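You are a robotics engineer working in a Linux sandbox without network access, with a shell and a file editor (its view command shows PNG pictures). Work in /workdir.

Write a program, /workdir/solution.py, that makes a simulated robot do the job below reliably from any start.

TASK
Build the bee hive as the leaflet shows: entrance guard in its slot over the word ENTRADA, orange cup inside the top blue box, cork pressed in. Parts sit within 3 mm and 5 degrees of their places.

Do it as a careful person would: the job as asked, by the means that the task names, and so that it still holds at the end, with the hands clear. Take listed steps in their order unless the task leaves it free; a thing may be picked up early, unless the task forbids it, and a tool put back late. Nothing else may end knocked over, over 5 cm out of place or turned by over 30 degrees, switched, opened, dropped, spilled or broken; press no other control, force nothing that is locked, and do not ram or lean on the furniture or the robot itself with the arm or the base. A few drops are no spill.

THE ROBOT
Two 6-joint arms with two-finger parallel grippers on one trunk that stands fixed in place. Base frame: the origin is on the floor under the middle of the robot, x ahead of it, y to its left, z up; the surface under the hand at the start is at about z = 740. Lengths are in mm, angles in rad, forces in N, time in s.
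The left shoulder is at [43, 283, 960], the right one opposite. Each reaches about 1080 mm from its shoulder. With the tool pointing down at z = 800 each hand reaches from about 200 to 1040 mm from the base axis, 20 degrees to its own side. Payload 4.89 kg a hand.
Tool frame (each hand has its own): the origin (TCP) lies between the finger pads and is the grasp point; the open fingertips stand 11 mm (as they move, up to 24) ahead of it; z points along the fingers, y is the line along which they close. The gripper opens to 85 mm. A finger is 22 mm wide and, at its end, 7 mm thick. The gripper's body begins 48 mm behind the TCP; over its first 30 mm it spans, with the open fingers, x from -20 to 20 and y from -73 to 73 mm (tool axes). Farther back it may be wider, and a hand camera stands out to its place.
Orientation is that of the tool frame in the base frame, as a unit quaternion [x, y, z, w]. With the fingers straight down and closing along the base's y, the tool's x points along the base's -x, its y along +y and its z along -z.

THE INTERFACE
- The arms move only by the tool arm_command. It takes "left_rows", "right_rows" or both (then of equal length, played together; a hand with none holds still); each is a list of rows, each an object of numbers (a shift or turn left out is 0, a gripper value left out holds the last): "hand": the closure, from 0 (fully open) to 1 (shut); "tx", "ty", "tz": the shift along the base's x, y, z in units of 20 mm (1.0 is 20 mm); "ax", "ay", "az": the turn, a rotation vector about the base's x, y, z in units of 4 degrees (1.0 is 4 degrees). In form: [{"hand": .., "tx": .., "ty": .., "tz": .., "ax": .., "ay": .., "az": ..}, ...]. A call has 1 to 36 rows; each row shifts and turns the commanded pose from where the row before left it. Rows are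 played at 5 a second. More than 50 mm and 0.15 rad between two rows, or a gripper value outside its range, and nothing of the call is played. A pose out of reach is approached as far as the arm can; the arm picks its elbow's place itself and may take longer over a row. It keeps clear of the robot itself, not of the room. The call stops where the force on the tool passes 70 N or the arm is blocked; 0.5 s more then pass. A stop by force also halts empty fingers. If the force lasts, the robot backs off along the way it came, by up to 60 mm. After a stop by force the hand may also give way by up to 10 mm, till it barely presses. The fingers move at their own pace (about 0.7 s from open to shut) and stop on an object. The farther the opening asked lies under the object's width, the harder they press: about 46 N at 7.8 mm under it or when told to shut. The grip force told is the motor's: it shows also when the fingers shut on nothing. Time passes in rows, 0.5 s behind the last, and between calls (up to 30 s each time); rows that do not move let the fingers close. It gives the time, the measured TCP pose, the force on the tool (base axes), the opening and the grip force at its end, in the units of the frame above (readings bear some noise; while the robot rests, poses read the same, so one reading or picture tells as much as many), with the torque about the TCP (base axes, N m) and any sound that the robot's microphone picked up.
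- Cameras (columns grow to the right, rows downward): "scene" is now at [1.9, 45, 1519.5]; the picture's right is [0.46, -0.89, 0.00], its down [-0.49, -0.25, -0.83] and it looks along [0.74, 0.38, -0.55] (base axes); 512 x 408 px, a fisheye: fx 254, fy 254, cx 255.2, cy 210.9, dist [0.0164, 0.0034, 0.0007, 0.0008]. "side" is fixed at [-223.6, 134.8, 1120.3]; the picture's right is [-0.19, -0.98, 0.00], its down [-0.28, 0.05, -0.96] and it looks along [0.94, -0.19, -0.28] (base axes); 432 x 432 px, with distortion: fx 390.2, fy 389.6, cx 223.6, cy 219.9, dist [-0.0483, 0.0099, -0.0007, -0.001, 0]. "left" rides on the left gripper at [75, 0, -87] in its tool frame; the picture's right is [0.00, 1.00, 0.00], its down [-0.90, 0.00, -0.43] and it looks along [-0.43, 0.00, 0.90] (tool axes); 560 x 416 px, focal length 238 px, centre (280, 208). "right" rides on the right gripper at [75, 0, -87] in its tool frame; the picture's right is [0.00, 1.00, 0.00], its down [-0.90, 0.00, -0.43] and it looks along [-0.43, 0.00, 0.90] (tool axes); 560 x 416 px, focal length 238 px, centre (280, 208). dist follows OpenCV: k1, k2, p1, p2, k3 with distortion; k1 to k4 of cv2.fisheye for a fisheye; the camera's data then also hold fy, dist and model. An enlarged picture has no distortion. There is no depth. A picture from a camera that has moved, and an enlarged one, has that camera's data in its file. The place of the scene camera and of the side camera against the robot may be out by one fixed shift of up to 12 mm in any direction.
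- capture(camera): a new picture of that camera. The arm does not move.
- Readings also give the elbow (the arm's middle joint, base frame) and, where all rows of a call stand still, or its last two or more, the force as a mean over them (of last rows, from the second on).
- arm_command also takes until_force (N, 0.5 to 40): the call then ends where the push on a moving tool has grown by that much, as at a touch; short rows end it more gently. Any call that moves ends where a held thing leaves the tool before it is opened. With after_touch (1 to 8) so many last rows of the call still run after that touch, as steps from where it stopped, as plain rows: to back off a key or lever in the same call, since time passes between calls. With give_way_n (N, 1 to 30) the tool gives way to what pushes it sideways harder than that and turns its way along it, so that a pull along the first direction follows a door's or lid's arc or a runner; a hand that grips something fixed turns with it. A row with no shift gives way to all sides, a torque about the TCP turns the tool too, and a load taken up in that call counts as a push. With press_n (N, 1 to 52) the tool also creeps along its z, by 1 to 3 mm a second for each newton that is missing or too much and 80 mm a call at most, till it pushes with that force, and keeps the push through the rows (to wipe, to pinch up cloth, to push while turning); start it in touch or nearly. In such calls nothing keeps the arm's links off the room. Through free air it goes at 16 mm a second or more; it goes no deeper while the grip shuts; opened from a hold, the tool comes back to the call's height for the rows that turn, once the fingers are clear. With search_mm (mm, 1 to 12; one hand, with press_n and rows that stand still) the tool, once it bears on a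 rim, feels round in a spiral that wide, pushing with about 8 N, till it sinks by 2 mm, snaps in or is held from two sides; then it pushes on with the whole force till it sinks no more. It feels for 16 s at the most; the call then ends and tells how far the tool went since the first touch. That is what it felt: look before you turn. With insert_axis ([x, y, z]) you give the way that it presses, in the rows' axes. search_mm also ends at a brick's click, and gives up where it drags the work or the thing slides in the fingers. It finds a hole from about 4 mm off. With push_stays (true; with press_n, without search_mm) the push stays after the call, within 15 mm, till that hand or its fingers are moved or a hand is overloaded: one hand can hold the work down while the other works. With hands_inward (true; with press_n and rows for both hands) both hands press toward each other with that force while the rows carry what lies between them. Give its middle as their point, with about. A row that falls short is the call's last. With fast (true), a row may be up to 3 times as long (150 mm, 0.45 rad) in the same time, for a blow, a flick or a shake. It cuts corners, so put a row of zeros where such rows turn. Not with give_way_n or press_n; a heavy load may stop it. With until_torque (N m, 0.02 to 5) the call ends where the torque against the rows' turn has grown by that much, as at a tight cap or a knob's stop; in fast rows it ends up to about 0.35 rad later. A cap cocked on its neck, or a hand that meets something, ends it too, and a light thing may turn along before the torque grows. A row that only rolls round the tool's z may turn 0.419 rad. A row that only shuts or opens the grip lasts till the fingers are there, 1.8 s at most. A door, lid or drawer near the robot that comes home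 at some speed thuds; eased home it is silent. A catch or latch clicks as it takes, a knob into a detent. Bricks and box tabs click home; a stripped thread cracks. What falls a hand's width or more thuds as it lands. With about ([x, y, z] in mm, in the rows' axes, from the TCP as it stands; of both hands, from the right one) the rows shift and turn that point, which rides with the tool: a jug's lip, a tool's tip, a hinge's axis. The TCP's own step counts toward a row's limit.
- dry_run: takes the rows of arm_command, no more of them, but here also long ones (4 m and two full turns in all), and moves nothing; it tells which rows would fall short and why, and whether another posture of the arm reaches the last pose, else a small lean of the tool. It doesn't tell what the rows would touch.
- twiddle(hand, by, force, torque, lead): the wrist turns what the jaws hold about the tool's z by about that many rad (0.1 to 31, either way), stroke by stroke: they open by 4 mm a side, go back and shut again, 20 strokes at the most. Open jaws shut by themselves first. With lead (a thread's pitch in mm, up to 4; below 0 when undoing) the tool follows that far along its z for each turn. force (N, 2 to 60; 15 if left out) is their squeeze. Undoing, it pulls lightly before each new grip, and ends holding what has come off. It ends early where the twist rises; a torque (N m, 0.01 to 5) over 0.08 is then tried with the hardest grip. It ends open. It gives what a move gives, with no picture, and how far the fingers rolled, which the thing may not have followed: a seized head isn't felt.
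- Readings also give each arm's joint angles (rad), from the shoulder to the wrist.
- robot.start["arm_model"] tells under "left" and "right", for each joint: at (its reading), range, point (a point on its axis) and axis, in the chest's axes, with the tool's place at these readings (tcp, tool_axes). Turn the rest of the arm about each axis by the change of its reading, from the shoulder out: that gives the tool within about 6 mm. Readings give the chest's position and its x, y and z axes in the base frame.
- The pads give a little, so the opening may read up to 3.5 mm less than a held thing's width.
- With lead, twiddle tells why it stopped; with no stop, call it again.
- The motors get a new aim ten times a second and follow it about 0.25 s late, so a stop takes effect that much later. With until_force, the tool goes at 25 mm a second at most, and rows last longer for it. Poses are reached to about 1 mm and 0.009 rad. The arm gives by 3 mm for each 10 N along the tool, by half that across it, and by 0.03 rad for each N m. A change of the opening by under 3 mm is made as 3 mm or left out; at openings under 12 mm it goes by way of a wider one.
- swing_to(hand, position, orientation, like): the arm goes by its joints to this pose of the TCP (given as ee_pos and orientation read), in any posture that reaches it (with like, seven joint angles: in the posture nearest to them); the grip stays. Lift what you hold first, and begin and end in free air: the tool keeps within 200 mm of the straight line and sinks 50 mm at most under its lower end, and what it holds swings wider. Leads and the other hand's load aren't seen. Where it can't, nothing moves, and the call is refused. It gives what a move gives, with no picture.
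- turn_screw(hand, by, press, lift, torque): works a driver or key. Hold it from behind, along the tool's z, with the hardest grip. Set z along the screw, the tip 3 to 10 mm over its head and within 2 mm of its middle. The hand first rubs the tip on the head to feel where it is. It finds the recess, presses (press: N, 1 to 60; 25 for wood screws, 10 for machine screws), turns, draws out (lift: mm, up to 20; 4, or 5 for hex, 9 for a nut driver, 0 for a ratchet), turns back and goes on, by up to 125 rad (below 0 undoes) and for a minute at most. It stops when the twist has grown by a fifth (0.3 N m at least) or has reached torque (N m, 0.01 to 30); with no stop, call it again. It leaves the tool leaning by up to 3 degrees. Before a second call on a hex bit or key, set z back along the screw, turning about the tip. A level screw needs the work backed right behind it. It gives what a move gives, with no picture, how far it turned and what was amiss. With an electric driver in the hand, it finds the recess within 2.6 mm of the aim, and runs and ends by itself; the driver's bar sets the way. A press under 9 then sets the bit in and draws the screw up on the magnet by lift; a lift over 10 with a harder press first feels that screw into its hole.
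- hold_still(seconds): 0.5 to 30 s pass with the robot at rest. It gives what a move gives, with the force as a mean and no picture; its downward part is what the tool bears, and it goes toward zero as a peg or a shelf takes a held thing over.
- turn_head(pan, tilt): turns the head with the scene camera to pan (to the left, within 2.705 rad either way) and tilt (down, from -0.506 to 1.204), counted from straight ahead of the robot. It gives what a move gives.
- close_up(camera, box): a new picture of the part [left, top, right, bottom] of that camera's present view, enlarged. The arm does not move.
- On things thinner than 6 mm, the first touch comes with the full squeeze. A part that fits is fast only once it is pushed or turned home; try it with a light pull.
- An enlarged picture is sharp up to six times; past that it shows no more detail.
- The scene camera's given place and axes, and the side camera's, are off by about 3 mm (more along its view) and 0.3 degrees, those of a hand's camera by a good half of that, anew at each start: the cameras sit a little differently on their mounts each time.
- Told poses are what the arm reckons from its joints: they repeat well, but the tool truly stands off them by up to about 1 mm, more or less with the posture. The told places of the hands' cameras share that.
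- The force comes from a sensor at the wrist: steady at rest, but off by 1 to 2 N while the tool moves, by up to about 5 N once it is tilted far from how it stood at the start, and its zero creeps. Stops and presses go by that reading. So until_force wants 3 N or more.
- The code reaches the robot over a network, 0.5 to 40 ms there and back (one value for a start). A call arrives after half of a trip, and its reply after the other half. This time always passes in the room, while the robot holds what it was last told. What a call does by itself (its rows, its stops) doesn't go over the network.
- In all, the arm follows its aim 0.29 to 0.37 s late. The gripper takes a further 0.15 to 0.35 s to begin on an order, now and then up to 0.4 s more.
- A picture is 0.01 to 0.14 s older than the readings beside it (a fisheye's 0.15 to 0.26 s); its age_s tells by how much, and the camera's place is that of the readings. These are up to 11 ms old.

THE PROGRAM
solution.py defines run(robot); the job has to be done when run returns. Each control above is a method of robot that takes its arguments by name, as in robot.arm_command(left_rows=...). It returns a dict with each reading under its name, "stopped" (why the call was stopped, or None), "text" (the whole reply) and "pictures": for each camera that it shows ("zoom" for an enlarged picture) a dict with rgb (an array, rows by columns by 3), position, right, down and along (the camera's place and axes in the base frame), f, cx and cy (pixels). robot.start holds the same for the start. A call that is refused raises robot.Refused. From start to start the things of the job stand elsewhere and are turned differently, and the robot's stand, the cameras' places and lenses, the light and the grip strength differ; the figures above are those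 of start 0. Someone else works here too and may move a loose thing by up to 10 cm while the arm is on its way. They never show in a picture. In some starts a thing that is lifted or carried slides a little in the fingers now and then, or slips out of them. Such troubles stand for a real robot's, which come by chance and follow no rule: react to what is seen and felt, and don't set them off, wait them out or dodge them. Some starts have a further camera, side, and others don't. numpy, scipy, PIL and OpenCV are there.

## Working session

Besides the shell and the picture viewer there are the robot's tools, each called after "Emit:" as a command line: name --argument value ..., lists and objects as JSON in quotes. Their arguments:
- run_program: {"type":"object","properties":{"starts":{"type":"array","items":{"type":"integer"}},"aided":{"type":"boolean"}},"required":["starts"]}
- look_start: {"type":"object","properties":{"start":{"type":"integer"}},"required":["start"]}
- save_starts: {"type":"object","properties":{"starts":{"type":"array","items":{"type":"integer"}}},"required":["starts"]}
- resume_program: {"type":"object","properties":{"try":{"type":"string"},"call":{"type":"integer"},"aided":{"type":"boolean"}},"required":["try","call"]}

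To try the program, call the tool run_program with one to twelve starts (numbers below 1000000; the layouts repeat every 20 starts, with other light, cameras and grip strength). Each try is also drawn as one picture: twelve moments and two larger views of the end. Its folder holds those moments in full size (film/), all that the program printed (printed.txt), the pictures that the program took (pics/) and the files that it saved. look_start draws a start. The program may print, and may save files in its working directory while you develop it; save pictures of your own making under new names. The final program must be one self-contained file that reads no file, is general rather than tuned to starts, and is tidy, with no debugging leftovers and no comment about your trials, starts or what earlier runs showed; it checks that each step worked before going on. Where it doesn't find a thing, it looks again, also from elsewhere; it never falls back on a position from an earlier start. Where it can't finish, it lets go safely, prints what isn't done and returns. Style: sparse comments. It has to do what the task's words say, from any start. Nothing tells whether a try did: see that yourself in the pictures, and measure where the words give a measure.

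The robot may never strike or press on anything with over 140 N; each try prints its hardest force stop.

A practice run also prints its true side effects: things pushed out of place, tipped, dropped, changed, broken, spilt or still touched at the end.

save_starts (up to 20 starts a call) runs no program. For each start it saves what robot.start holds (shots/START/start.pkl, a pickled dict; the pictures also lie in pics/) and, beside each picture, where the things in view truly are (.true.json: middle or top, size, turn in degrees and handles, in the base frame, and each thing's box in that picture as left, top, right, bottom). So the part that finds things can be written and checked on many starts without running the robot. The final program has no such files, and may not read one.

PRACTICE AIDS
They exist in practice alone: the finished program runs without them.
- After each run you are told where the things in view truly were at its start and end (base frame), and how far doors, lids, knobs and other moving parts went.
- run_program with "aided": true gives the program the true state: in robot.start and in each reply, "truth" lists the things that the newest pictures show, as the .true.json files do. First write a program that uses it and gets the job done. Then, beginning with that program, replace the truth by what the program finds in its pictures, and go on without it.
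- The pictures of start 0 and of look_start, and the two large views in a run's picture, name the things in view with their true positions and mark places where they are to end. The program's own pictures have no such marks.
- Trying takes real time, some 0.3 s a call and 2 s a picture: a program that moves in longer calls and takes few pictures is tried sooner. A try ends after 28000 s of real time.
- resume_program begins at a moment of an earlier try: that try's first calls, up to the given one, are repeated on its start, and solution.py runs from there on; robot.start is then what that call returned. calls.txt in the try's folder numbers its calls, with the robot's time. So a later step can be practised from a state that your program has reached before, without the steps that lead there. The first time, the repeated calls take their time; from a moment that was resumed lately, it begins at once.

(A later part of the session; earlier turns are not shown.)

```bash
cd /workdir && sed -n 1,330p src/80_job.py
```

```text
# ---------------------------------------------------------------- the job

EASY, TABLE_DROP = 3.5, 0
HELD_SLACK = np.array([5, 0.6, 5, 1.5, 6, 1.5])
NUDGES = ((0, 0), (0, 0.9), (1.1, 0), (-1.1, 0), (0, -1.1), (0, 1.9), (1.6, 1.6), (-1.6, 1.6), (-1.6, -1.6), (1.6, -1.6))


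class Step:
    """A part, the thing that takes it, its place there, and how far over that place it is last measured."""

    def __init__(self, thing, parent, place, over, most_drop=0.0):
        self.thing, self.parent, self.place = thing, parent, frame(place)
        self.over, self.most_drop = over, most_drop


def misfit(shape, pose, goal):
    """How far a part is from a place, in mm and in degrees, whichever of its twins is nearest."""
    distance = np.linalg.norm(carry(pose, shape.middle) - carry(goal, shape.middle))
    if shape.round:
        return distance, angle_between(pose[:3, 2], goal[:3, 2])
    return distance, min(difference(pose, goal @ twin)[1] for twin in shape.twins)


class Job:
    def __init__(self, robot):
        self.robot, self.readings = robot, dict(robot.start)
        self.hands = [Hand(robot, self.readings, name) for name in HANDS]
        self.world, self.brown = World(), {}
        self.base = self.world.one(BASE)
        yellow, green, lid = (self.world.one(shape) for shape in (YELLOW, GREEN, LID))
        blue, top_blue = self.world.all(BLUE)
        self.steps = [Step(yellow, self.base, (0, 0, 24), 13),
                      Step(self.world.one(GUARD), yellow, (0, -64.6, 12), 46, 18),
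                      Step(green, yellow, (0, 0.6, 45), 14),
                      Step(blue, green, (0, 0, 45), 13),
                      Step(top_blue, blue, (0, 0, 35), 13),
                      Step(self.world.one(CUP), top_blue, (0, 0, 5), 13),
                      Step(lid, top_blue, (0, 0, 35), 13),
                      Step(self.world.one(CORK), lid, (0, 0, 13), 15)]

    # ------------------------------------------------------------ moving

    def planner(self, *without):
        return Planner(self.world, self.world.placed(*without))

    def travel(self, hand, goal):
        for other in self.hands:
            if other is not hand and goal is not hand.park:
                self.park(other)
        legs = self.planner(hand.load).route(hand, goal)
        if legs is None:
            raise Trouble("no free path")
        if not all(hand.follow(leg) for leg in legs):
            raise Trouble("stopped on the way")
        if difference(hand.pose, goal)[0] > 6:
            raise Trouble("the hand fell short")

    def bring(self, hand, goal):
        """Carries the load low over the table, and lifts it only beside the hive."""
        way = self.planner(hand.load).beside(hand, goal)
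        self.travel(hand, way[0])
        if not hand.follow(way[1:]):
            raise Trouble("stopped on the way")

    def park(self, hand):
        if difference(hand.pose, hand.park)[0] > 10:
            self.travel(hand, hand.park)

    def visit(self, vantages):
        """Goes to the first of some vantages that a path leads to."""
        for hand, pose in vantages[:8]:
            if self.planner(hand.load).route(hand, pose) is not None:
                self.travel(hand, pose)
                return hand
        raise Trouble("no place to look from")

    # ------------------------------------------------------------ seeing

    def look(self, hand, point=None, radius=None):
        view = hand.look(self.brown.get(hand), point, radius)
        self.brown.setdefault(hand, view.brown)
        return view

    def head_views(self, pans, tilt):
        views = []
        for pan in pans:
            self.readings.update(self.robot.turn_head(pan=pan, tilt=tilt))
            picture = self.robot.close_up(camera="scene", box=[166, 121, 346, 301])["pictures"]["zoom"]
            self.brown.setdefault("scene", table_colour(picture["rgb"]))
            views.append(View(picture, self.brown["scene"], frame(camera_pose(picture)[:3, :3].T @ self.world.head_error)))
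        return views

    def survey(self, things):
        for hand in self.hands:
            self.park(hand)
        views = []
        for pans, tilt in (((0, 0.42, -0.42), 0.78), ((0.2, 0.75, -0.2, -0.75), 0.9)):
            views += self.head_views(pans, tilt)
            for thing in things:
                if thing.pose is None:
                    self.world.find(thing, views)
            if all(thing.pose is not None for thing in things):
                break
        return views

    def spot(self, view, thing, span, thorough=True):
        """Measures a loose thing in a picture, and searches round its place if it is not there."""
        shape, others, level = thing.shape, self.world.solids(thing), self.world.level
        fit = refine(view, shape, thing.pose, others, self.world.slack(thing), 12 if span > 30 else 4)
        fit = best_reading(view, fit, others)
        unmoved = fit.crisp and not thing.lost and misfit(shape, fit.pose, thing.pose)[0] < 3
        if not (unmoved or fit.certain):
            fit = max([fit] + search(view, shape, others, level, thing.middle, span), key=lambda f: f.merit)
        if not (unmoved or fit.certain) and thorough and shape.tumbles:
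            fits = search(view, shape, others, level, thing.middle, span, fallen=True)
            fit = max([fit] + fits, key=lambda f: f.merit * (1.15 if f is fit else 1))
        found = unmoved or (fit.sure if thorough else fit.certain)
        trace("spot", shape.name, fit, thing.pose, view=view)  #D
        if found:
            thing.front_seen = fit.rails > 5 or (thing.front_seen and difference(thing.pose, fit.pose)[1] < 30)
            thing.pose = fit.pose
            thing.pose = refine(view, shape, fit.pose, others, self.world.slack(thing), 2).pose
        return found

    def examine(self, hand, thing, span):
        """Finds a thing in a wide picture and measures it in an enlarged one."""
        view, before = self.look(hand), thing.pose
        if self.spot(view, thing, span):
            if thing.shape.radius > 40 or self.spot(self.look(hand, thing.middle, 65), thing, 24):
                thing.lost = False
                self.review(view, thing)
                return True
        thing.pose, thing.lost = before, True
        return False

    def review(self, view, *without):
        """Keeps up with the other loose things that a picture shows."""
        for thing in self.world.things:
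            if thing.placed or thing.shape in (BASE, LEAFLET) or thing in without or thing.pose is None:
                continue
            in_sight = view.edges(thing.shape, thing.pose, self.world.solids(thing))[4]
            if in_sight > 0.8 and view.scale(thing.middle) > 0.65:
                self.spot(view, thing, 120, thorough=False)

    def measure_fixed(self, view, thing, reach=5):
        fit = refine(view, thing.shape, thing.pose, self.world.solids(thing), np.array([4, 4, 1.5, 0.15, 0.15, 3]), reach)
        trace("fixed", thing.shape.name, fit, thing.pose, view=view)  #D
        if fit.sure:
            thing.pose = fit.pose
        return fit.sure

    def measure_parent(self, step, plan):
        """Measures what takes a part with the hand that will bring it, held much as it will be then."""
        hand, parent = plan.hand, step.parent
        turns = [plan.goal @ plan.grasp.pose @ turn(X, a) @ turn(Y, b) for a, b in itertools.product((0, -18, 18), repeat=2)]
        self.visit(self.planner().vantages([hand], parent, self.world.placed(parent), turns, (0.6, 0.9)))
        if not self.measure_fixed(self.look(hand, parent.middle, 115), parent, 8):
            raise Trouble(f"the {parent.shape.name} is not where it was")
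        parent.seen_by = hand

    def calibrate(self, hand):
        """Finds how a hand's camera sits on its mount, from several views of the base."""
        planner, others, seen = self.planner(), self.world.placed(self.base), []
        ahead = heading(self.base.middle - hand.arm.root)
        for yaw, distance in ((0, 1.8), (0, 0.8), (-75, 0.8), (75, 0.8)):
            turns = [turn(Z, ahead + yaw + more) @ turn(Y, -tilt) @ turn(X, side) @ DOWN
                     for more in (0, -15, 15) for tilt, side in ((0, 0), (15, 0), (0, 15), (0, -15))]
            vantages = planner.vantages([hand], self.base, others, turns, (distance,))
            if vantages:
                self.visit(vantages)
                view = self.look(hand, self.base.middle, 125) if seen else self.look(hand)
                fit = Fit(view, BASE, frame(self.base.pose[:3, 3]) @ turn(Z, heading(self.base.pose[:3, 0])), Solids(others))
                if not seen:
                    fit = match_near(view, BASE, np.r_[self.base.pose[:2, 3], self.world.level], Solids(others), 40, rise=3) or fit
                fit = refine(view, BASE, fit.pose, Solids(others), np.array([5, 5, 5, 0.05, 0.05, 2]), 6)
                trace("calibrate", hand.name, fit, self.base.pose, view=view)  #D
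                if fit.sure:
                    seen.append((view.pose, inverse(view.pose) @ fit.pose))
                    self.world.move_base(fit.pose)
        if not seen:
            raise Trouble("the base is not where it seemed to be")

        def unpack(v):
            return frame(v[:3], spin(v[3:6])), frame(v[6:9]) @ turn(Z, v[9])

        def residuals(v):
            correction, base = unpack(v)
            errors = [inverse(base) @ camera @ correction @ found for camera, found in seen]
            return np.concatenate([np.r_[e[:3, 3] / 0.35, turn_vector(e[:3, :3]) / (0.01, 0.01, 0.003)] for e in errors]
                                  + [v[:3] / (1.5, 1.5, 2.5), v[3:6] / 0.003, [(v[8] - self.world.level) / 0.5]])

        guess = np.r_[np.zeros(6), self.base.pose[:3, 3], heading(self.base.pose[:3, 0])]
        answer = least_squares(residuals, guess)
        hand.correction, base = unpack(answer.x)
        trace("camera", hand.name, answer.x[:3], np.degrees(answer.x[3:6]), answer.x[6:], "cost", answer.cost)  #D
        self.world.move_base(base)
        self.base.seen_by, hand.base = hand, base

    def seek(self, thing):
        """Looks for a thing that is not where it was thought to be: nearby, from the head, then all over."""
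        if thing.pose is not None and self.look_round(thing, 3):
            return
        for _ in range(2):
            if thing.pose is not None:
                thing.not_at.append(thing.pose[:3, 3])
            thing.pose = None
            self.survey([thing])
            if thing.pose is not None and self.look_round(thing, 3):
                return
        for across, along in itertools.product((0, 230, -230, 430, -430), (-110, 110)):
            thing.pose = frame(carry(self.base.pose, (across, along, 0)))
            if self.look_round(thing, 1):
                return
        thing.pose = None
        raise Trouble("it is nowhere to be seen")

    def look_round(self, thing, count):
        distance = 210 / (60 + 0.8 * thing.shape.radius)
        vantages = self.planner(thing).vantages(self.hands, thing, self.world.placed(thing), distances=(distance,))
        for _ in range(count):
            try:
                hand = self.visit(vantages)
            except Trouble:
                return False
            if self.examine(hand, thing, 200) and (thing.front_seen or thing.shape is not YELLOW):
                return True
            vantages = [(h, pose) for h, pose in vantages if angle_between(pose[:3, 0], hand.pose[:3, 0]) > 70]
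        return False

    def measure_held(self, hand):
        """Measures how the load sits in the fingers; gives the picture."""
        thing, shape = hand.load, hand.load.shape
        if not hand.grips(hand.width):
            raise Trouble("it has left the fingers")
        view = self.look(hand, carry(hand.pose @ hand.hold, shape.middle), max(60, 1.2 * shape.radius))
        others, axes = self.world.solids(thing), view.tool[:3, :3]
        fit = refine(view, shape, thing.pose, others, HELD_SLACK, 4, axes)
        if not fit.crisp:
            pivot = frame(Z * (fingertip(hand.width) - 7))
            starts = [view.tool @ frame((x, 0, z)) @ pivot @ turn(Y, angle) @ inverse(pivot) @ hand.hold
                      for x in (-6, 0, 6) for z in (0, 6) for angle in (-30, -15, 0, 15, 30)]
            fits = [refine(view, shape, start, others, HELD_SLACK, 7, axes) for start in starts]
            fit = max([fit] + fits, key=lambda f: f.evidence + 3 * (f is fit))
        trace("held", shape.name, fit, thing.pose, view=view, axes=axes)  #D
        if fit.edge < 0.6:
            raise Trouble("it cannot be made out in the fingers")
        thing.pose, hand.hold = fit.pose, inverse(view.tool) @ fit.pose
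        return view

    # ------------------------------------------------------------ choosing

    def ideal(self, step, base):
        """A part's place if everything under it sat exactly in the middle."""
        below = next((s for s in self.steps if s.thing is step.parent), None)
        return (self.ideal(below, base) if below else base) @ frame(step.place[:3, 3] * [1, step.thing.shape is GUARD, 1])

    def goal(self, step):
        if not step.parent.placed and step.parent is not self.base:
            return self.ideal(step, self.base.pose)
        parent = min((step.parent.pose @ twin for twin in step.parent.shape.twins),
                     key=lambda pose: difference(pose, self.base.pose)[1])
        goal = parent @ step.place
        if step.thing.shape in (BLUE, LID):
            off = inverse(goal) @ self.ideal(step, step.parent.seen_by.base)
            goal = goal @ frame(np.clip(off[:3, 3], -0.8, 0.8) * [1, 1, 0]) @ turn(Z, np.clip(heading(off[:3, 0]), -0.6, 0.6))
        return goal

    def plan_step(self, step, planner):
        goals = [self.goal(step) @ twin for twin in step.thing.shape.twins]
        return planner.transfer(self.hands, step.thing, goals, step.most_drop, step.over + 6)

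    def planner_at(self, step):
        """A planner for the room as it will be when a step's turn comes."""
        before = [s for s in self.steps[:self.steps.index(step)] if not s.thing.placed]
        return Planner(self.world, self.world.placed(step.thing, *[s.thing for s in before])
                       + [(s.thing.shape, self.ideal(s, self.base.pose)) for s in before])

    def free_spots(self, thing):
        """Places on the table with room round them and in easy reach, the best first."""
        ground, radius = self.world.ground, thing.shape.radius
        room = self.world.solids(thing).gaps(balls(ground + 10 * Z, radius), 80)
        hive = np.linalg.norm(ground - self.base.pose[:3, 3], axis=1)
        inland = np.array([self.world.inland(point) for point in ground])
        reach = np.min([np.linalg.norm((ground - hand.arm.root)[:, :2], axis=1) for hand in self.hands], 0)
        cost = -room / 25 + np.abs(reach - 600) / 150 + np.maximum(0, 220 - hive) / 40 + np.maximum(0, hive - 350) / 100
        cost += np.maximum(0, 130 - inland) / 50
        spots = []
        for k in np.argsort(cost):
            if room[k] > 12 and hive[k] < 520 and all(np.linalg.norm(ground[k] - spot) > 75 for spot in spots):
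                spots.append(ground[k])
        return spots[:20]

    def plan_staging(self, step, rest):
        """A move to a free spot of the table, and a way of resting there, from which the step is easier."""
        thing, shape, start = step.thing, step.thing.shape, step.thing.pose
        now, then, plans = self.planner(thing), self.planner_at(step), []

        def poses(spot, rest):
            yaws = [0] if shape.round and rest is shape.rests[0] else range(0, 360, 30)
            return [frame(spot) @ turn(Z, yaw) @ rest for yaw in yaws]

        for count, spot in enumerate(self.free_spots(thing)):
            movable = False
            for staged in poses(spot, rest):
                plan = now.transfer(self.hands, thing, [staged @ twin for twin in shape.twins], TABLE_DROP, 70)
                if plan:
                    movable, thing.pose = True, staged
                    later = self.plan_step(step, then)
                    if later is None and rest is not shape.rests[0]:
                        later = now.transfer(self.hands, thing, poses(spot, shape.rests[0]), TABLE_DROP, 70)
                    thing.pose = start
                    if later:
                        plan.later = later.cost
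                        plans.append(plan)
            if any(plan.later < 1.5 + 0.5 * count for plan in plans) or (count > 3 and not movable and not plans):
                break
        return min(plans, key=lambda plan: plan.cost + 2 * plan.later, default=None)

    def choose(self, step):
        """The plan for a step's part: straight to its place, or first to a better spot."""
        shape = step.thing.shape
        plan = self.plan_step(step, self.planner_at(step))
        if plan and plan.cost < EASY and not (shape.round and lean(plan.goal @ plan.grasp.pose) > 20):
            return plan
        for rest in shape.rests:
            staging = self.plan_staging(step, rest)
            if staging and (plan is None or staging.later < plan.cost - 1):
                return staging
```

```bash
cd /workdir && sed -n 330,600p src/80_job.py; cat src/90_debug.py
```

```text
                return staging
            if plan:
                break
        return plan

    # ------------------------------------------------------------ handling

    def pick(self, step):
        thing = step.thing
        for count in range(5):
            if thing.pose is None or thing.lost or (thing.shape is YELLOW and not thing.front_seen):
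                self.seek(thing)
            plan = self.choose(step)
            trace("plan", thing.shape.name, plan, thing.pose)  #D
            if plan is None:
                thing.lost = True
                raise Trouble("no way to take it")
            if plan.later is None and step is not self.current:
                return None
            hand, grasp, expected = plan.hand, plan.grasp, thing.pose
            if plan.later is None and step.parent.seen_by is not hand:
                self.measure_parent(step, plan)
            self.travel(hand, self.planner(thing).hover(thing, grasp))
            hand.set_opening(grasp.opening)
            if not self.examine(hand, thing, 150):
                continue
            distance, angle = difference(thing.pose, expected)
            planner = self.planner(thing)
            if distance > 15 or angle > 10 or planner.strain(hand, thing.pose @ grasp.pose, grasp.opening) == np.inf:
                continue
            hand.follow([planner.hover(thing, grasp)], 10)
            if self.take(hand, thing, grasp, trusting=count > 2):
                return plan
        raise Trouble("it could not be taken")

    def take(self, hand, thing, grasp, trusting):
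        """From over a part: feels down, checks that it is still there, grips and lifts it."""
        hover, expected = hand.pose, thing.pose
        if hand.follow([thing.pose @ grasp.pose], 4, until_force=5):
            view = self.look(hand, thing.middle, max(45, 1.2 * thing.shape.radius))
            fit = refine(view, thing.shape, thing.pose, self.world.solids(thing), self.world.slack(thing), 4)
            trace("between", thing.shape.name, fit, thing.pose, view=view)  #D
            confirmed = (fit.good or fit.crisp) and misfit(thing.shape, fit.pose, expected)[0] < 5
            if confirmed or trusting:
                thing.pose = fit.pose if confirmed else expected
                hand.set_opening(grasp.squeeze)
                trace("grip", hand.opening, hand.readings[hand.name + "_grip_force"], hand.force)  #D
                if hand.grips(grasp.width):
                    hand.load, hand.width = thing, grasp.width
                    hand.hold = inverse(view.tool) @ thing.pose
                    hand.hold[1, 3] -= (hand.hold @ grasp.pose)[1, 3]
                    thing.placed = False
                    if not hand.rise(20, 5):
                        raise Trouble("it did not come up")
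                    self.measure_held(hand)
                    return True
                hand.set_opening(grasp.opening)
        hand.follow([hover], 12)
        return False

    def lower(self, hand, seat, force=6.0):
        """Feels down towards a pose; gives how high over it the hand was stopped."""
        hand.follow([shifted(seat, -4 * Z)], 1.3, until_force=force)
        trace("lower", hand.pose[:3, 3] - seat[:3, 3], hand.force, hand.readings[hand.name + "_wrist_torque"])  #D
        return hand.pose[2, 3] - seat[2, 3]

    def release(self, hand, opening, pose):
        thing = hand.load
        hand.let_go(opening)
        thing.pose = pose
        lowest = carry(hand.pose, pads(opening)[:, :3])[:, 2].min()
        hand.rise(max(thing.top + 22, self.world.level + LOOSE_HEIGHT + 10) - lowest, 8)

    def put_down(self, hand, goal, opening):
        self.travel(hand, shifted(goal, (LOOSE_HEIGHT + 10) * Z) @ inverse(hand.hold))
        self.review(self.look(hand), hand.load)
        self.measure_held(hand)
        seat = goal @ inverse(hand.hold)
        if not hand.follow([shifted(seat, 7 * Z)], 4, until_force=4) or self.lower(hand, seat, 3) > 5:
            hand.rise(LOOSE_HEIGHT)
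            raise Trouble("something is in the way on the table")
        self.release(hand, opening, goal)

    def insert(self, hand, step, plan):
        """Carries the load over its place, measures both, and feels it in."""
        thing = step.thing
        twin = inverse(self.goal(step)) @ plan.goal
        twin = min(thing.shape.twins, key=lambda t: difference(t, twin)[1])

        def seat(nudge=(0, 0)):
            return self.goal(step) @ frame((*nudge, 0)) @ twin @ inverse(hand.hold)

        self.bring(hand, shifted(seat(), (step.over + 16) * Z))
        for nudge in NUDGES:
            for _ in range(4):
                if not hand.follow([shifted(seat(nudge), step.over * Z)], 3, until_force=8):
                    hand.rise(8, 3)
                hold = hand.hold
                view = self.measure_held(hand)
                if thing.shape.radius < 40:
                    self.measure_fixed(view, step.parent, 2)
                distance, angle = misfit(thing.shape, hand.hold, hold)
                if distance < 1 and angle < 1.5:
                    break
            if thing.shape is GUARD:
                seated = self.slide_guard(hand, step, seat(nudge), plan.grasp)
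            else:
                hand.follow([shifted(seat(nudge), (step.over - 2) * Z)], 2)
                height = self.lower(hand, seat(nudge))
                seated = self.push_cork_in(hand, seat(nudge), height) if thing.shape is CORK else height < 2.0
            if seated:
                self.release(hand, plan.grasp.opening, self.goal(step) @ twin)
                return
            hand.follow([shifted(hand.pose, (seat()[2, 3] + step.over - hand.pose[2, 3]) * Z)], 3)
        raise Trouble("it does not go in")

    def slide_guard(self, hand, step, seat, grasp):
        """Brings the guard's lower edge to the wall and slides it down the wall into the rails."""
        goal = self.goal(step)
        tipped = goal @ turn(X, 2) @ inverse(goal) @ seat
        strain, drop = self.planner(step.thing).release(hand, tipped, grasp, step.most_drop + 2)
        if strain == np.inf:
            raise Trouble("the fingers hold it too low")
        way = [shifted(tipped, goal[:3, :3] @ (0, y, z)) for y, z in ((-2, step.over - 2), (-2, 31), (0.8, 29.5), (0.8, drop))]
        hand.follow(way[:3], 2, until_force=6) and hand.follow(way[3:], 1.3, until_force=5)
        trace("guard", drop, hand.pose[:3, 3] - way[3][:3, 3], hand.force)  #D
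        return hand.pose[2, 3] - seat[2, 3] < min(drop + 3, 21)

    def push_cork_in(self, hand, seat, height):
        if height > 9.3:
            return False
        hand.command([{"tz": 0.0}] * 12, press_n=25, insert_axis=[0, 0, -1])
        trace("cork", hand.pose[:3, 3] - seat[:3, 3], hand.force, "heard" in hand.readings["text"])  #D
        return hand.pose[2, 3] - seat[2, 3] < 7

    def press(self, step, force):
        """Pushes a part home from above with the shut fingertips."""
        thing = step.thing
        top, planner = carry(thing.pose, thing.shape.height * Z), self.planner(thing)
        poses = [(hand, frame(top) @ turn(Z, yaw) @ turn(Y, -tilt) @ DOWN @ frame(-Z * fingertip(0)))
                 for hand in self.hands for yaw in range(0, 360, 15) for tilt in (0, 6, 12)]
        hand, pose = min(poses, key=lambda p: planner.strain(p[0], shifted(p[1], 4 * Z), 0) + lean(p[1]) / 6
                         + difference(p[0].pose, p[1])[0] / 300 + difference(p[0].pose, p[1])[1] / 200)
        self.travel(hand, shifted(pose, 28 * Z))
        hand.set_opening(0)
        hand.follow([shifted(pose, 8 * Z)], 4, until_force=6)
        self.lower(hand, pose, 4)
        hand.command([{"tz": 0.0}] * 20, press_n=force)
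        trace("press", hand.pose[:3, 3] - pose[:3, 3], hand.force, "heard" in hand.readings["text"])  #D
        hand.follow([shifted(pose, 35 * Z)], 5)
        hand.set_opening(60)
        return hand

    def check(self, hand, step):
        """Looks whether a part sits in its place, and again from other sides if it seems not to."""
        thing, shape, small = step.thing, step.thing.shape, step.thing.shape.radius < 40
        others, expected, thing.lost = self.world.solids(thing), thing.pose, True
        slack = np.array([1.2, 1.2, 4, 2, 2, 3] if small else [3, 3, 4, 2, 2, 3])
        vantages = self.planner().vantages([hand], thing, self.world.placed(thing), distances=(0.9, 1.3))
        for count in range(3):
            if count or hand.preview(hand.pose).edges(shape, expected, others)[4] < 0.6:
                self.visit(vantages)
            view = self.look(hand, thing.middle, max(70, 1.3 * shape.radius))
            fit = refine(view, shape, expected, others, slack, 6)
            trace("check", shape.name, fit, self.goal(step), view=view, axes=self.goal(step)[:3, :3])  #D
            if fit.sure or fit.crisp:
                thing.pose, thing.seen_by, thing.lost = fit.pose, hand, False
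                distance, angle = misfit(shape, fit.pose, self.goal(step))
                thing.placed = distance < 2.3 and angle < (4 if small else 1.5)
            if thing.placed:
                thing.pose = frame(fit.pose[:3, 3]) @ turn(Z, heading(fit.pose[:3, 0]))
                break
            vantages = [(h, pose) for h, pose in vantages if angle_between(pose[:3, 0], hand.pose[:3, 0]) > 40]
        return thing.placed

    # ------------------------------------------------------------ the whole

    def move_part(self, step):
        """Takes a step's part and sets it in its place, or on a better spot of the table."""
        plan = self.pick(step)
        if plan is None:
            return
        if plan.later is not None:
            self.put_down(plan.hand, plan.goal, plan.grasp.opening)
            return
        self.insert(plan.hand, step, plan)
        hand = self.press(step, 50) if step.thing.shape is CORK else plan.hand
        if not self.check(hand, step) and step.thing.shape in (GUARD, LID, CORK) and not step.thing.lost:
            self.check(self.press(step, 52 if step.thing.shape is CORK else 12), step)

    def recover(self):
        """Frees the hands after trouble."""
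        for hand in self.hands:
            thing = hand.load
            if thing is None:
                continue
            if hand.grips(hand.width):
                self.lay_aside(hand)
            else:
                pose = hand.pose @ hand.hold
                fall = self.world.solids(thing).sink(carry(pose, thing.shape.points), self.world.level).min()
                thing.pose = shifted(pose, -fall * Z)
                thing.lost = thing.fallen = True
                hand.let_go(hand.width + 15)

    def lay_aside(self, hand):
        thing, opening = hand.load, hand.width + 15
        planner = self.planner(thing)
        goals = [frame(spot) @ turn(Z, yaw) @ rest @ twin for spot in self.free_spots(thing)[:8]
                 for yaw in range(0, 360, 30) for rest in thing.shape.rests[:2] for twin in thing.shape.twins]
        self.put_down(hand, min(goals, key=lambda g: planner.strain(hand, g @ inverse(hand.hold), opening)), opening)

    def attempt(self, step):
        try:
            self.move_part(step)
        except Trouble as trouble:
            print(f"{step.thing.shape.name}: {trouble}")
            self.recover()

    def prepare(self):
        for hand in self.hands:
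            hand.follow([hand.park])
        views = self.survey(self.world.things)
        if self.base.pose is None:
            raise Trouble("the base is nowhere to be seen")
        self.world.map_table(views)
        for hand in self.hands:
            self.calibrate(hand)
        for thing in self.world.things:
            thing.lost = thing.shape in (GUARD, CORK, CUP)

    def build(self):
        self.prepare()
        for self.current in self.steps:
            step = self.current
            for later in self.steps[self.steps.index(step) + 1:]:
                thing = later.thing
                if thing.shape.radius < 40 and (thing.lost or thing.vetted is not thing.pose):
                    self.attempt(later)
                    thing.vetted = thing.pose
            for _ in range(3):
                self.attempt(step)
                if step.thing.placed:
                    print(f"{step.thing.shape.name}: in its place")
                    break
            else:
                raise Trouble(f"the {step.thing.shape.name} could not be put in its place")


def run(robot):
    job = Job(robot)
    try:
        job.build()
    except Trouble as trouble:
        print("Stopped:", trouble)
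        print("Not done:", ", ".join(step.thing.shape.name for step in job.steps if not step.thing.placed))
    for hand in job.hands:
        try:
            job.park(hand)
        except Trouble as trouble:
            print(trouble)


import pickle as _pk, time as _time
_N, _VIEWS = [0], []
_T0 = _time.process_time()


def trace(*args, view=None, axes=None):
    out, fit = [], None
    for a in args:
        if isinstance(a, Fit):
            fit = a
            out.append(f"[{np.round(a.pose[:3, 3], 1).tolist()} yaw {heading(a.pose[:3, 0]):.1f} tilt {angle_between(a.pose[:3, 2], Z):.1f} e{a.edge:.2f} c{a.colour:.2f} s{a.in_sight:.2f} m{a.merit:.0f}" + (f" r{a.rails:.0f}]" if a.shape is YELLOW else "]"))
        elif isinstance(a, Plan):
            g = a.grasp.pose
            out.append(f"[{a.hand.name} cost {a.cost:.1f} later {a.later} drop {a.drop} place lean {lean(a.goal @ g):.0f} cam {heading((a.goal @ g)[:3, 0]):.0f} at {np.round(a.goal[:3, 3]).tolist()}]")
            plan = a
        elif isinstance(a, np.ndarray) and a.shape == (4, 4):
            if fit is not None:
                R = np.eye(3) if axes is None else axes
                d = R.T @ (carry(fit.pose, fit.shape.middle) - carry(a, fit.shape.middle))
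                w = R.T @ np.degrees(turn_vector(fit.pose[:3, :3] @ a[:3, :3].T))
                out.append(f"d{np.round(d, 1).tolist()} w{np.round(w, 1).tolist()}")
            else:
                out.append(f"from {np.round(a[:3, 3]).tolist()}" + (f" lean {lean(a @ plan.grasp.pose):.0f}" if args[0] == "plan" and args[2] else ""))
        elif isinstance(a, (np.ndarray, list)):
            out.append(str(np.round(np.array(a, float), 2).tolist()))
        elif isinstance(a, float):
            out.append(f"{a:.2f}")
        else:
            out.append(str(a))
    tag = ""
    if view is not None and fit is not None:
        _VIEWS.append((args[0], fit.shape.name, view, fit.pose))
    if view is not None and fit is not None and _SAVE:
        _N[0] += 1
        tag = f"#{_N[0]} "
        im = np.clip(view.image, 0, 255).astype(np.uint8)
        for u in view.edges(fit.shape, fit.pose, Solids([]))[1]:
            cv2.circle(im, tuple(int(k * 8) for k in u), 7, (255, 0, 255), -1, cv2.LINE_AA, 3)
        cv2.putText(im, f"{_N[0]} {args[0]} {args[1]}", (3, 30), 0, 0.5, (255, 255, 0), 1)
        cv2.imwrite(f"f{_N[0]:03d}.jpg", im[..., ::-1])
    line = f"{tag}" + " ".join(out)
    if _SAVE:
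        with open("trace.txt", "a") as f:
            f.write(f"c{_CALLS[0]} {_time.process_time() - _T0:.0f}s {line}\n")
    elif _LOUD:
        print(line)


_SAVE, _LOUD, _CALLS = False, False, [0]
_run = run


class _Spy:
    def __init__(self, robot):
        self._r, self.start, self.Refused, self.log = robot, robot.start, robot.Refused, [("start", {}, robot.start)]

    def __getattr__(self, name):
        def call(**k):
            _CALLS[0] += 1
            r = getattr(self._r, name)(**k)
            self.log.append((name, k, r))
            return r
        return call


def run(robot):
    global _SAVE
    _SAVE = True
    spy = _Spy(robot)
    try:
        _run(spy)
    finally:
        _pk.dump(spy.log, open("log.pkl", "wb"))
        _pk.dump([(a, b, dict(pose=v.pose, f=v.f, centre=v.centre, spheres=v.spheres, brown=v.brown, rgb=v.rgb, tool=getattr(v, "tool", None)), p)
                  for a, b, v, p in _VIEWS], open("views.pkl", "wb"))


# practice only: let go of parts on purpose, to exercise the recovery
_DROPS = {}
_bring, _follow = Job.bring, Hand.follow


def _test_bring(self, hand, goal):
    todo = _DROPS.get(hand.load.shape.name)
    if todo:
        where = todo.pop(0)
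        way = self.planner(hand.load).beside(hand, goal)
        if where == "low":
            legs = self.planner(hand.load).route(hand, way[0])
            poses = [p for leg in legs for p in leg]
            hand.follow(poses[:max(1, len(poses) * 2 // 3)])
        else:
            self.travel(hand, way[0])
            if len(way) > 1:
                hand.follow([between(way[0], way[1], where)] if where <= 1 else [way[1], between(way[1], way[2], where - 1)])
        hand.set_opening(hand.width + 3.2)
        trace("DROP", hand.load.shape.name, where, hand.pose[:3, 3])
        raise Trouble("let go on purpose")
    _bring(self, hand, goal)


Job.bring = _test_bring
```

```bash
cd /workdir && cat dev/common.py dev/chips.py dev/ed.py dev/tr.sh dev/build.sh; ls runs | tail -15; ls runs/014_start51 | grep -v '^f[0-9]' 
```

```text
import sys,glob,pickle,json,time
sys.path.insert(0,'/workdir/dev')
for _f in sorted(glob.glob('/workdir/src/[0-9]*.py')): exec(compile(open(_f).read(),_f,'exec'))
from tri import loadpic
from mont import grid,save
TS={'entrance guard':GUARD,'brood box':YELLOW,'upper brood box':GREEN,'honey super':BLUE,'feeder cup':CUP,'hive lid':LID,'vent cork':CORK,'parts block':BLOCK,'leaflet':LEAFLET}
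def true_pose(t):
    s=TS[t['name']]; c=np.array(t['centre']); R=turn(Z,t['yaw'])
    if s is GUARD: return frame(c)@R@turn(X,t['tilt'])@frame((0,8,-22))
    if s is YELLOW: return frame(c)@R@frame((0,4,-26))
    return frame(c)@R@turn(X,t['tilt'])@frame(-s.middle)
def draw(view,fits,others=None):
    im=np.clip(view.image,0,255).astype(np.uint8).copy()
    for f in fits:
        s,P=(f.shape,f.pose) if hasattr(f,'pose') else f
        _,px,_,_,_=view.edges(s,P,others or Solids([]))
        for u in px: cv2.circle(im,tuple(int(a*8) for a in u),7,(0,255,255),-1,cv2.LINE_AA,3)
    return im
def load_views(d):
    out=[]
    for a,b,v,p in pickle.load(open(d+'/views.pkl','rb')):
        P=v['pose']; pic=dict(rgb=v['rgb'],f=v['f'],cx=v['centre'][0]+.5,cy=v['centre'][1]+.5,position=P[:3,3],right=P[:3,0],down=P[:3,1],along=P[:3,2])
        w=View(pic,v['brown'],spheres=v['spheres']); w.tool=v['tool']; out.append((a,b,w,p))
    return out
def chip(v,shape,p,size=380,text='',rad=None,others=None):
    c=v.project(carry(p,shape.middle)); r=v.scale(carry(p,shape.middle))*(rad or 1.3*shape.radius)
    M=np.array([[2*r/size,0,c[0]-r],[0,2*r/size,c[1]-r]])
    im=cv2.warpAffine(v.rgb,M,(size,size),flags=cv2.INTER_CUBIC|cv2.WARP_INVERSE_MAP)
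    for u in v.edges(shape,p,others or Solids([]))[1]:
        cv2.circle(im,tuple(int(k*8) for k in (u-c+r)*size/2/r),8,(255,0,255),-1,cv2.LINE_AA,3)
    cv2.putText(im,text,(3,15),0,.5,(255,255,0),1); return im[...,::-1]
def fit_dims(make,dims,groups,sig=1.0,zfix=None,iters=6):
    """groups: list of (pose,[views],slack6,others)"""
    names=list(dims); x=np.array([dims[k] for k in names],float); x0=x.copy(); poses=[g[0] for g in groups]; tot=np.zeros((len(groups),6))
    for it in range(iters):
        s=make(**dict(zip(names,x))); alts=[make(**dict(zip(names,x+0.02*np.eye(len(x))[i]))) for i in range(len(x))]
        n=len(x)+6*len(groups); H=np.zeros((n,n)); b=np.zeros(n); rs=[]
        for gi,(g,P) in enumerate(zip(groups,poses)):
            for v in g[1]:
                eye=carry(inverse(P),v.eye); pts,tan,tags=s.outline(eye)
                ok=~Solids([(s,LEVEL)]).hide(pts,eye); W=carry(P,pts); ok&=v.shows(W,g[3])
                px=v.project(W[ok]); nr=unit(v.project(W[ok]+0.1*tan[ok]@P[:3,:3].T)-px)[:,::-1]*[1,-1]
                sc=v.scale(P[:3,3]); wd=max(1.0,sc*(0.8 if it<2 else 0.4))
                off,wt=v.steps_near(px,nr,2*wd+1); tr=wt*np.exp(-(off/wd)**2/2); m=tr.sum(1)+1e-9; r=(tr*off).sum(1)/m; w=m/(m+.25)/max(0.7,.2*sc)**2
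                J=np.zeros((ok.sum(),n))
                for i,a in enumerate(alts): J[:,i]=((v.project(carry(P,a.outline(eye)[0][ok]))-px)*nr).sum(1)/0.02
                for i in range(6):
                    D=frame(0.02*np.eye(3)[i]) if i<3 else turn(np.eye(3)[i-3],0.02)
                    J[:,len(x)+6*gi+i]=((v.project(carry(P@D,pts[ok]))-px)*nr).sum(1)/0.02
                H+=(J.T*w)@J; b+=(J.T*w)@r; rs.append(np.sqrt(np.average(r**2,weights=w))/sc)
        pr=np.r_[np.full(len(x),sig),np.concatenate([g[2] for g in groups])]**-2.
        d=np.linalg.solve(H+np.diag(pr),b-pr*np.r_[x-x0,tot.ravel()]); x+=d[:len(x)]; tot+=d[len(x):].reshape(-1,6)
        poses=[P@frame(e[:3],spin(np.radians(e[3:]))) for P,e in zip(poses,d[len(x):].reshape(-1,6))]
    sd=np.sqrt(np.diag(np.linalg.inv(H+np.diag(pr))))
    print({k:(round(a,2),round(c,2)) for k,a,c in zip(names,x.tolist(),sd.tolist())}); print('rms',np.round(rs,2))
    for P in poses: print(np.round(P[:3,3],2),round(angle_between(P[:3,2],Z),2))
    return make(**dict(zip(names,x))),poses
# chips.py RUN n1 n2 ... : enlarged overlays of trace pictures
exec(open('/workdir/dev/common.py').read())
args=sys.argv[1:]; ims=[]
for a in args:
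    if '_' in a: V=load_views(glob.glob('/workdir/runs/'+a+'*')[0]); continue
    k=int(a); w,name,v,p=V[k-1]; s=next(s for s in TS.values() if s.name==name) if name!='base' else BASE
    ims.append(chip(v,s,p,300,f'{k} {w}',rad=1.7*s.radius if s.radius<40 else None))
cv2.imwrite('/workdir/view/a.png',grid(ims,min(5,len(ims))))
def sub(f,*pairs):
    f='/workdir/src/'+f; s=open(f).read()
    for a,b in zip(pairs[::2],pairs[1::2]):
        assert s.count(a)==1,(s.count(a),a)
        s=s.replace(a,b)
    open(f,'w').write(s)
def swap(f,start,end,new):
    f='/workdir/src/'+f; s=open(f).read(); a=s.index(start); b=s.index(end,a+1) if end else len(s)
    open(f,'w').write(s[:a]+new+s[b:])
#!/bin/bash
# tr.sh RUNGLOB [regex]: compact trace
for d in /workdir/runs/$1*; do echo "== $d"; grep -E "${2:-.}" $d/trace.txt | grep -v ' find ' | cut -c1-${3:-200}; done
#!/bin/bash
# build.sh [final | 'python dict of practice drops']: concatenates src into solution.py; "final" strips the trace lines
cd /workdir
if [ "$1" = final ]; then cat src/[0-8]*.py | grep -v '#D$' > solution.py; else cat src/[0-9]*.py > solution.py; [ -n "$1" ] && echo "_DROPS.update($1)" >> solution.py; fi
python3 -m py_compile solution.py && wc -l solution.py
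012_start41
012_start42
012_start43
013_start40
013_start42
013_start43
013_start45
013_start46
013_start47
014_start45
014_start47
014_start48
014_start49
014_start50
014_start51
calls.txt
film
film.png
log.pkl
pics
printed.txt
solution.py
trace.txt
views.pkl
```

```bash
cd /workdir && grep -i cork runs/014_start51/trace.txt | head -24 | cut -c1-170; echo; grep -i cork runs/014_start49/trace.txt | tail -22 | cut -c1-170
```

```text
c8 16s find cork [[568.8, 52.9, 739.4] yaw -0.0 tilt 0.0 e0.58 c0.37 s0.78 m-0]
c54 39s #22 spot cork [[577.2, 71.7, 740.1] yaw -0.0 tilt 0.0 e0.49 c0.15 s1.00 m-99] d[7.9, 8.7, 0.1] w[-0.0, 0.0, -0.0]
c56 44s #23 spot cork [[652.8, 171.9, 759.7] yaw 98.2 tilt 102.5 e0.71 c0.44 s0.67 m4] d[97.1, 110.9, 2.7] w[74.5, 84.7, 69.1]
c57 44s #24 spot cork [[653.7, 172.6, 757.5] yaw 96.5 tilt 102.1 e0.44 c0.35 s0.69 m-99] d[0.6, 0.3, -1.5] w[-0.0, 0.0, -0.1]
c59 45s #25 spot cork [[576.9, 68.2, 740.2] yaw 0.0 tilt 0.0 e0.56 c0.07 s1.00 m-99] d[7.6, 5.2, 0.2] w[-0.0, -0.0, 0.0]
c66 47s find cork [[818.6, -131.8, 751.9] yaw 46.6 tilt 90.0 e0.75 c0.74 s0.78 m3]
c68 51s #26 spot cork [[934.7, -45.6, 759.8] yaw 76.6 tilt 72.5 e0.78 c0.43 s1.00 m4] d[118.9, 92.7, 12.2] w[-8.7, -15.4, 29.8]
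c69 52s #27 spot cork [[937.2, -41.9, 754.8] yaw 72.8 tilt 73.2 e0.41 c0.82 s0.93 m-99] d[2.3, 2.9, -5.1] w[0.9, 0.6, -3.7]
c71 55s #28 spot cork [[962.3, -185.6, 772.6] yaw -89.4 tilt 107.7 e0.62 c0.30 s1.00 m1] d[120.2, -44.3, 16.4] w[21.0, -8.5, -134.6]
c73 57s #29 spot cork [[954.8, -49.1, 764.8] yaw 124.8 tilt 150.2 e0.91 c0.38 s0.48 m5] d[132.6, 94.4, 0.8] w[-4.5, 66.0, 64.7]
c74 57s #30 spot cork [[955.9, -47.8, 762.1] yaw 121.9 tilt 149.8 e0.70 c0.36 s0.34 m2] d[1.2, 0.4, -2.4] w[-2.3, -1.0, -2.5]
c81 60s find cork [[866.3, 156.6, 752.1] yaw 5.0 tilt 90.0 e0.78 c0.55 s0.68 m3]
c83 64s #31 spot cork [[965.0, 75.5, 789.2] yaw -27.1 tilt 164.9 e0.65 c0.86 s0.77 m2] d[97.6, -70.7, 23.6] w[74.6, -20.9, -22.2]
c86 70s #32 spot cork [[816.9, 143.8, 763.1] yaw -33.7 tilt 154.6 e0.73 c0.43 s0.76 m3] d[-55.0, -2.8, -1.6] w[66.2, -10.6, -38.2]
c87 70s #33 spot cork [[816.9, 143.5, 761.5] yaw -36.5 tilt 154.8 e0.36 c0.44 s0.75 m-99] d[-0.1, 0.4, -0.7] w[2.8, 0.7, -2.4]
c89 74s #34 spot cork [[1026.2, 6.0, 947.7] yaw 29.0 tilt 129.6 e0.85 c0.55 s0.77 m7] d[163.9, -146.1, 186.7] w[38.0, 12.2, 22.9]
c90 74s #35 spot cork [[1026.0, 8.0, 947.1] yaw 26.1 tilt 125.0 e0.62 c0.52 s0.74 m1] d[-1.2, 1.8, 0.7] w[-3.8, -0.2, -3.5]
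c92 78s #36 spot cork [[803.8, -92.7, 811.5] yaw 88.7 tilt 173.5 e0.76 c0.55 s0.74 m4] d[180.4, -104.0, 43.5] w[123.9, 121.4, 0.1]
c93 80s #37 spot cork [[800.9, -91.0, 813.3] yaw 88.8 tilt 174.7 e0.36 c0.67 s0.74 m-99] d[-3.9, 2.3, 2.5] w[1.5, 1.0, 0.0]
c95 85s #38 spot cork [[791.8, -98.2, 827.7] yaw -106.3 tilt 154.3 e0.71 c0.56 s1.00 m5] d[-58.5, -106.4, 61.0] w[98.2, -130.2, -31.0]
c96 86s #39 spot cork [[792.1, -99.1, 826.8] yaw -107.3 tilt 152.2 e0.43 c0.71 s1.00 m-99] d[-0.2, -0.1, -0.3] w[1.5, 1.5, -0.7]
c99 91s #40 spot cork [[815.1, -98.9, 749.8] yaw -125.9 tilt 86.9 e0.80 c0.68 s0.35 m3] d[179.1, 129.2, -3.5] w[46.9, -91.8, -96.9]
c100 91s #41 spot cork [[815.0, -99.2, 749.1] yaw -129.4 tilt 86.4 e0.22 c0.65 s0.32 m-99] d[0.6, 0.3, -0.5] w[0.2, 0.3, -3.6]
c102 93s #42 spot cork [[951.2, -34.2, 773.3] yaw 53.0 tilt 155.7 e0.74 c0.44 s0.81 m4] d[108.5, 180.1, 6.4] w[138.0, 72.5, -4.2]

c306 87s #147 spot cork [[780.8, 350.8, 738.3] yaw -26.6 tilt 6.3 e0.87 c0.89 s1.00 m15] d[-0.8, -0.3, 6.3] w[-0.7, 1.3, -0.0]
c306 87s plan cork [left cost 1.0 later None drop 0.0 place lean 0 cam 150 at [736.0, -40.0, 938.0]] from [781.0, 351.0, 739.0] lean 6
c309 89s #149 spot cork [[780.7, 350.4, 737.8] yaw -26.8 tilt 4.5 e0.70 c0.90 s1.00 m4] d[0.2, 0.2, -0.9] w[-2.3, 1.3, -0.3]
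c310 90s #150 spot cork [[778.1, 350.1, 739.3] yaw -26.8 tilt 0.2 e0.67 c0.94 s1.00 m5] d[-1.5, -0.2, 1.6] w[0.8, 3.8, -0.0]
c312 91s #151 spot cork [[780.6, 350.5, 740.2] yaw -26.7 tilt 6.9 e0.93 c0.86 s1.00 m6] d[-0.4, -0.1, 1.3] w[-0.4, -0.9, -0.1]
c313 91s #152 spot cork [[780.8, 350.9, 739.2] yaw -26.6 tilt 7.1 e0.87 c0.88 s1.00 m14] d[0.3, 0.1, -1.8] w[1.2, 0.3, 0.3]
c313 91s plan cork [left cost 1.0 later None drop 0.0 place lean 0 cam 150 at [736.0, -40.0, 938.0]] from [781.0, 351.0, 739.0] lean 7
c316 93s #154 spot cork [[780.9, 350.5, 737.4] yaw -26.7 tilt 4.5 e0.62 c0.90 s1.00 m1] d[0.7, 0.3, -1.5] w[-2.3, 1.5, -0.3]
c318 93s #155 spot cork [[780.9, 350.5, 740.9] yaw -28.0 tilt 7.5 e0.98 c0.85 s1.00 m7] d[0.0, -0.2, 1.9] w[-0.5, -1.1, -1.5]
c319 93s #156 spot cork [[780.1, 349.9, 739.3] yaw -28.0 tilt 5.1 e0.85 c0.91 s1.00 m13] d[-0.1, -0.2, -2.4] w[-1.3, 2.3, -0.2]
c319 94s plan cork [left cost 1.0 later None drop 0.0 place lean 0 cam 150 at [736.0, -40.0, 938.0]] from [780.0, 350.0, 739.0] lean 6
c322 95s #158 spot cork [[795.7, 348.4, 732.8] yaw -112.2 tilt 29.1 e0.78 c0.86 s1.00 m5] d[10.1, -0.7, -8.2] w[21.1, -20.7, -83.4]
c323 95s #159 spot cork [[796.6, 347.8, 732.6] yaw -112.7 tilt 30.8 e0.51 c0.89 s1.00 m-99] d[0.6, -0.3, -0.4] w[-0.9, -1.5, -0.7]
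c325 96s #160 spot cork [[780.8, 350.4, 740.9] yaw -28.2 tilt 7.2 e0.96 c0.85 s1.00 m6] d[0.2, 0.1, 1.6] w[-0.2, -1.7, -0.2]
c326 96s #161 spot cork [[780.5, 350.8, 739.2] yaw -26.6 tilt 6.2 e0.88 c0.90 s1.00 m15] d[0.2, 0.2, -2.8] w[0.7, 1.0, 0.2]
c326 96s plan cork [left cost 1.0 later None drop 0.0 place lean 0 cam 150 at [736.0, -40.0, 938.0]] from [780.0, 351.0, 739.0] lean 6
c329 98s #163 spot cork [[780.7, 350.4, 738.0] yaw -26.7 tilt 4.3 e0.65 c0.91 s1.00 m2] d[0.7, -0.1, -1.1] w[-1.7, 1.4, -0.2]
c331 98s #164 spot cork [[780.6, 350.6, 740.0] yaw -27.3 tilt 6.8 e0.93 c0.86 s1.00 m6] d[-0.0, -0.1, 0.8] w[-0.4, -0.9, -0.7]
c332 99s #165 spot cork [[777.6, 349.8, 739.9] yaw -0.0 tilt 0.0 e0.83 c0.89 s1.00 m15] d[-1.3, -0.1, -0.3] w[-2.2, 6.2, 27.2]
c332 100s plan cork [left cost 1.0 later None drop 0.0 place lean 0 cam 150 at [736.0, -40.0, 938.0]] from [778.0, 350.0, 740.0] lean 0
c335 102s #167 spot cork [[779.8, 349.8, 737.9] yaw 0.1 tilt 3.6 e0.75 c0.93 s1.00 m6] d[1.4, -0.1, -1.8] w[0.2, -3.6, 0.1]
c336 103s #168 spot cork [[778.1, 350.3, 739.5] yaw 60.5 tilt 0.9 e0.64 c0.96 s1.00 m3] d[-1.0, 0.5, 1.5] w[-1.3, 2.6, 60.4]
```

```bash
cd /workdir && python3 dev/chips.py 014_start49 147 149 150 152 155 165 167 168 014_start51 22 25 && cat runs/014_start49/printed.txt | tail -30 | cut -c1-200
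```

```text
yellow box: in its place
guard: in its place
green box: in its place
blue box: in its place
blue box: in its place
cup: in its place
lid: in its place
cork: it could not be taken
cork: it could not be taken
cork: it could not be taken
Stopped: the cork could not be put in its place
Not done: cork
```

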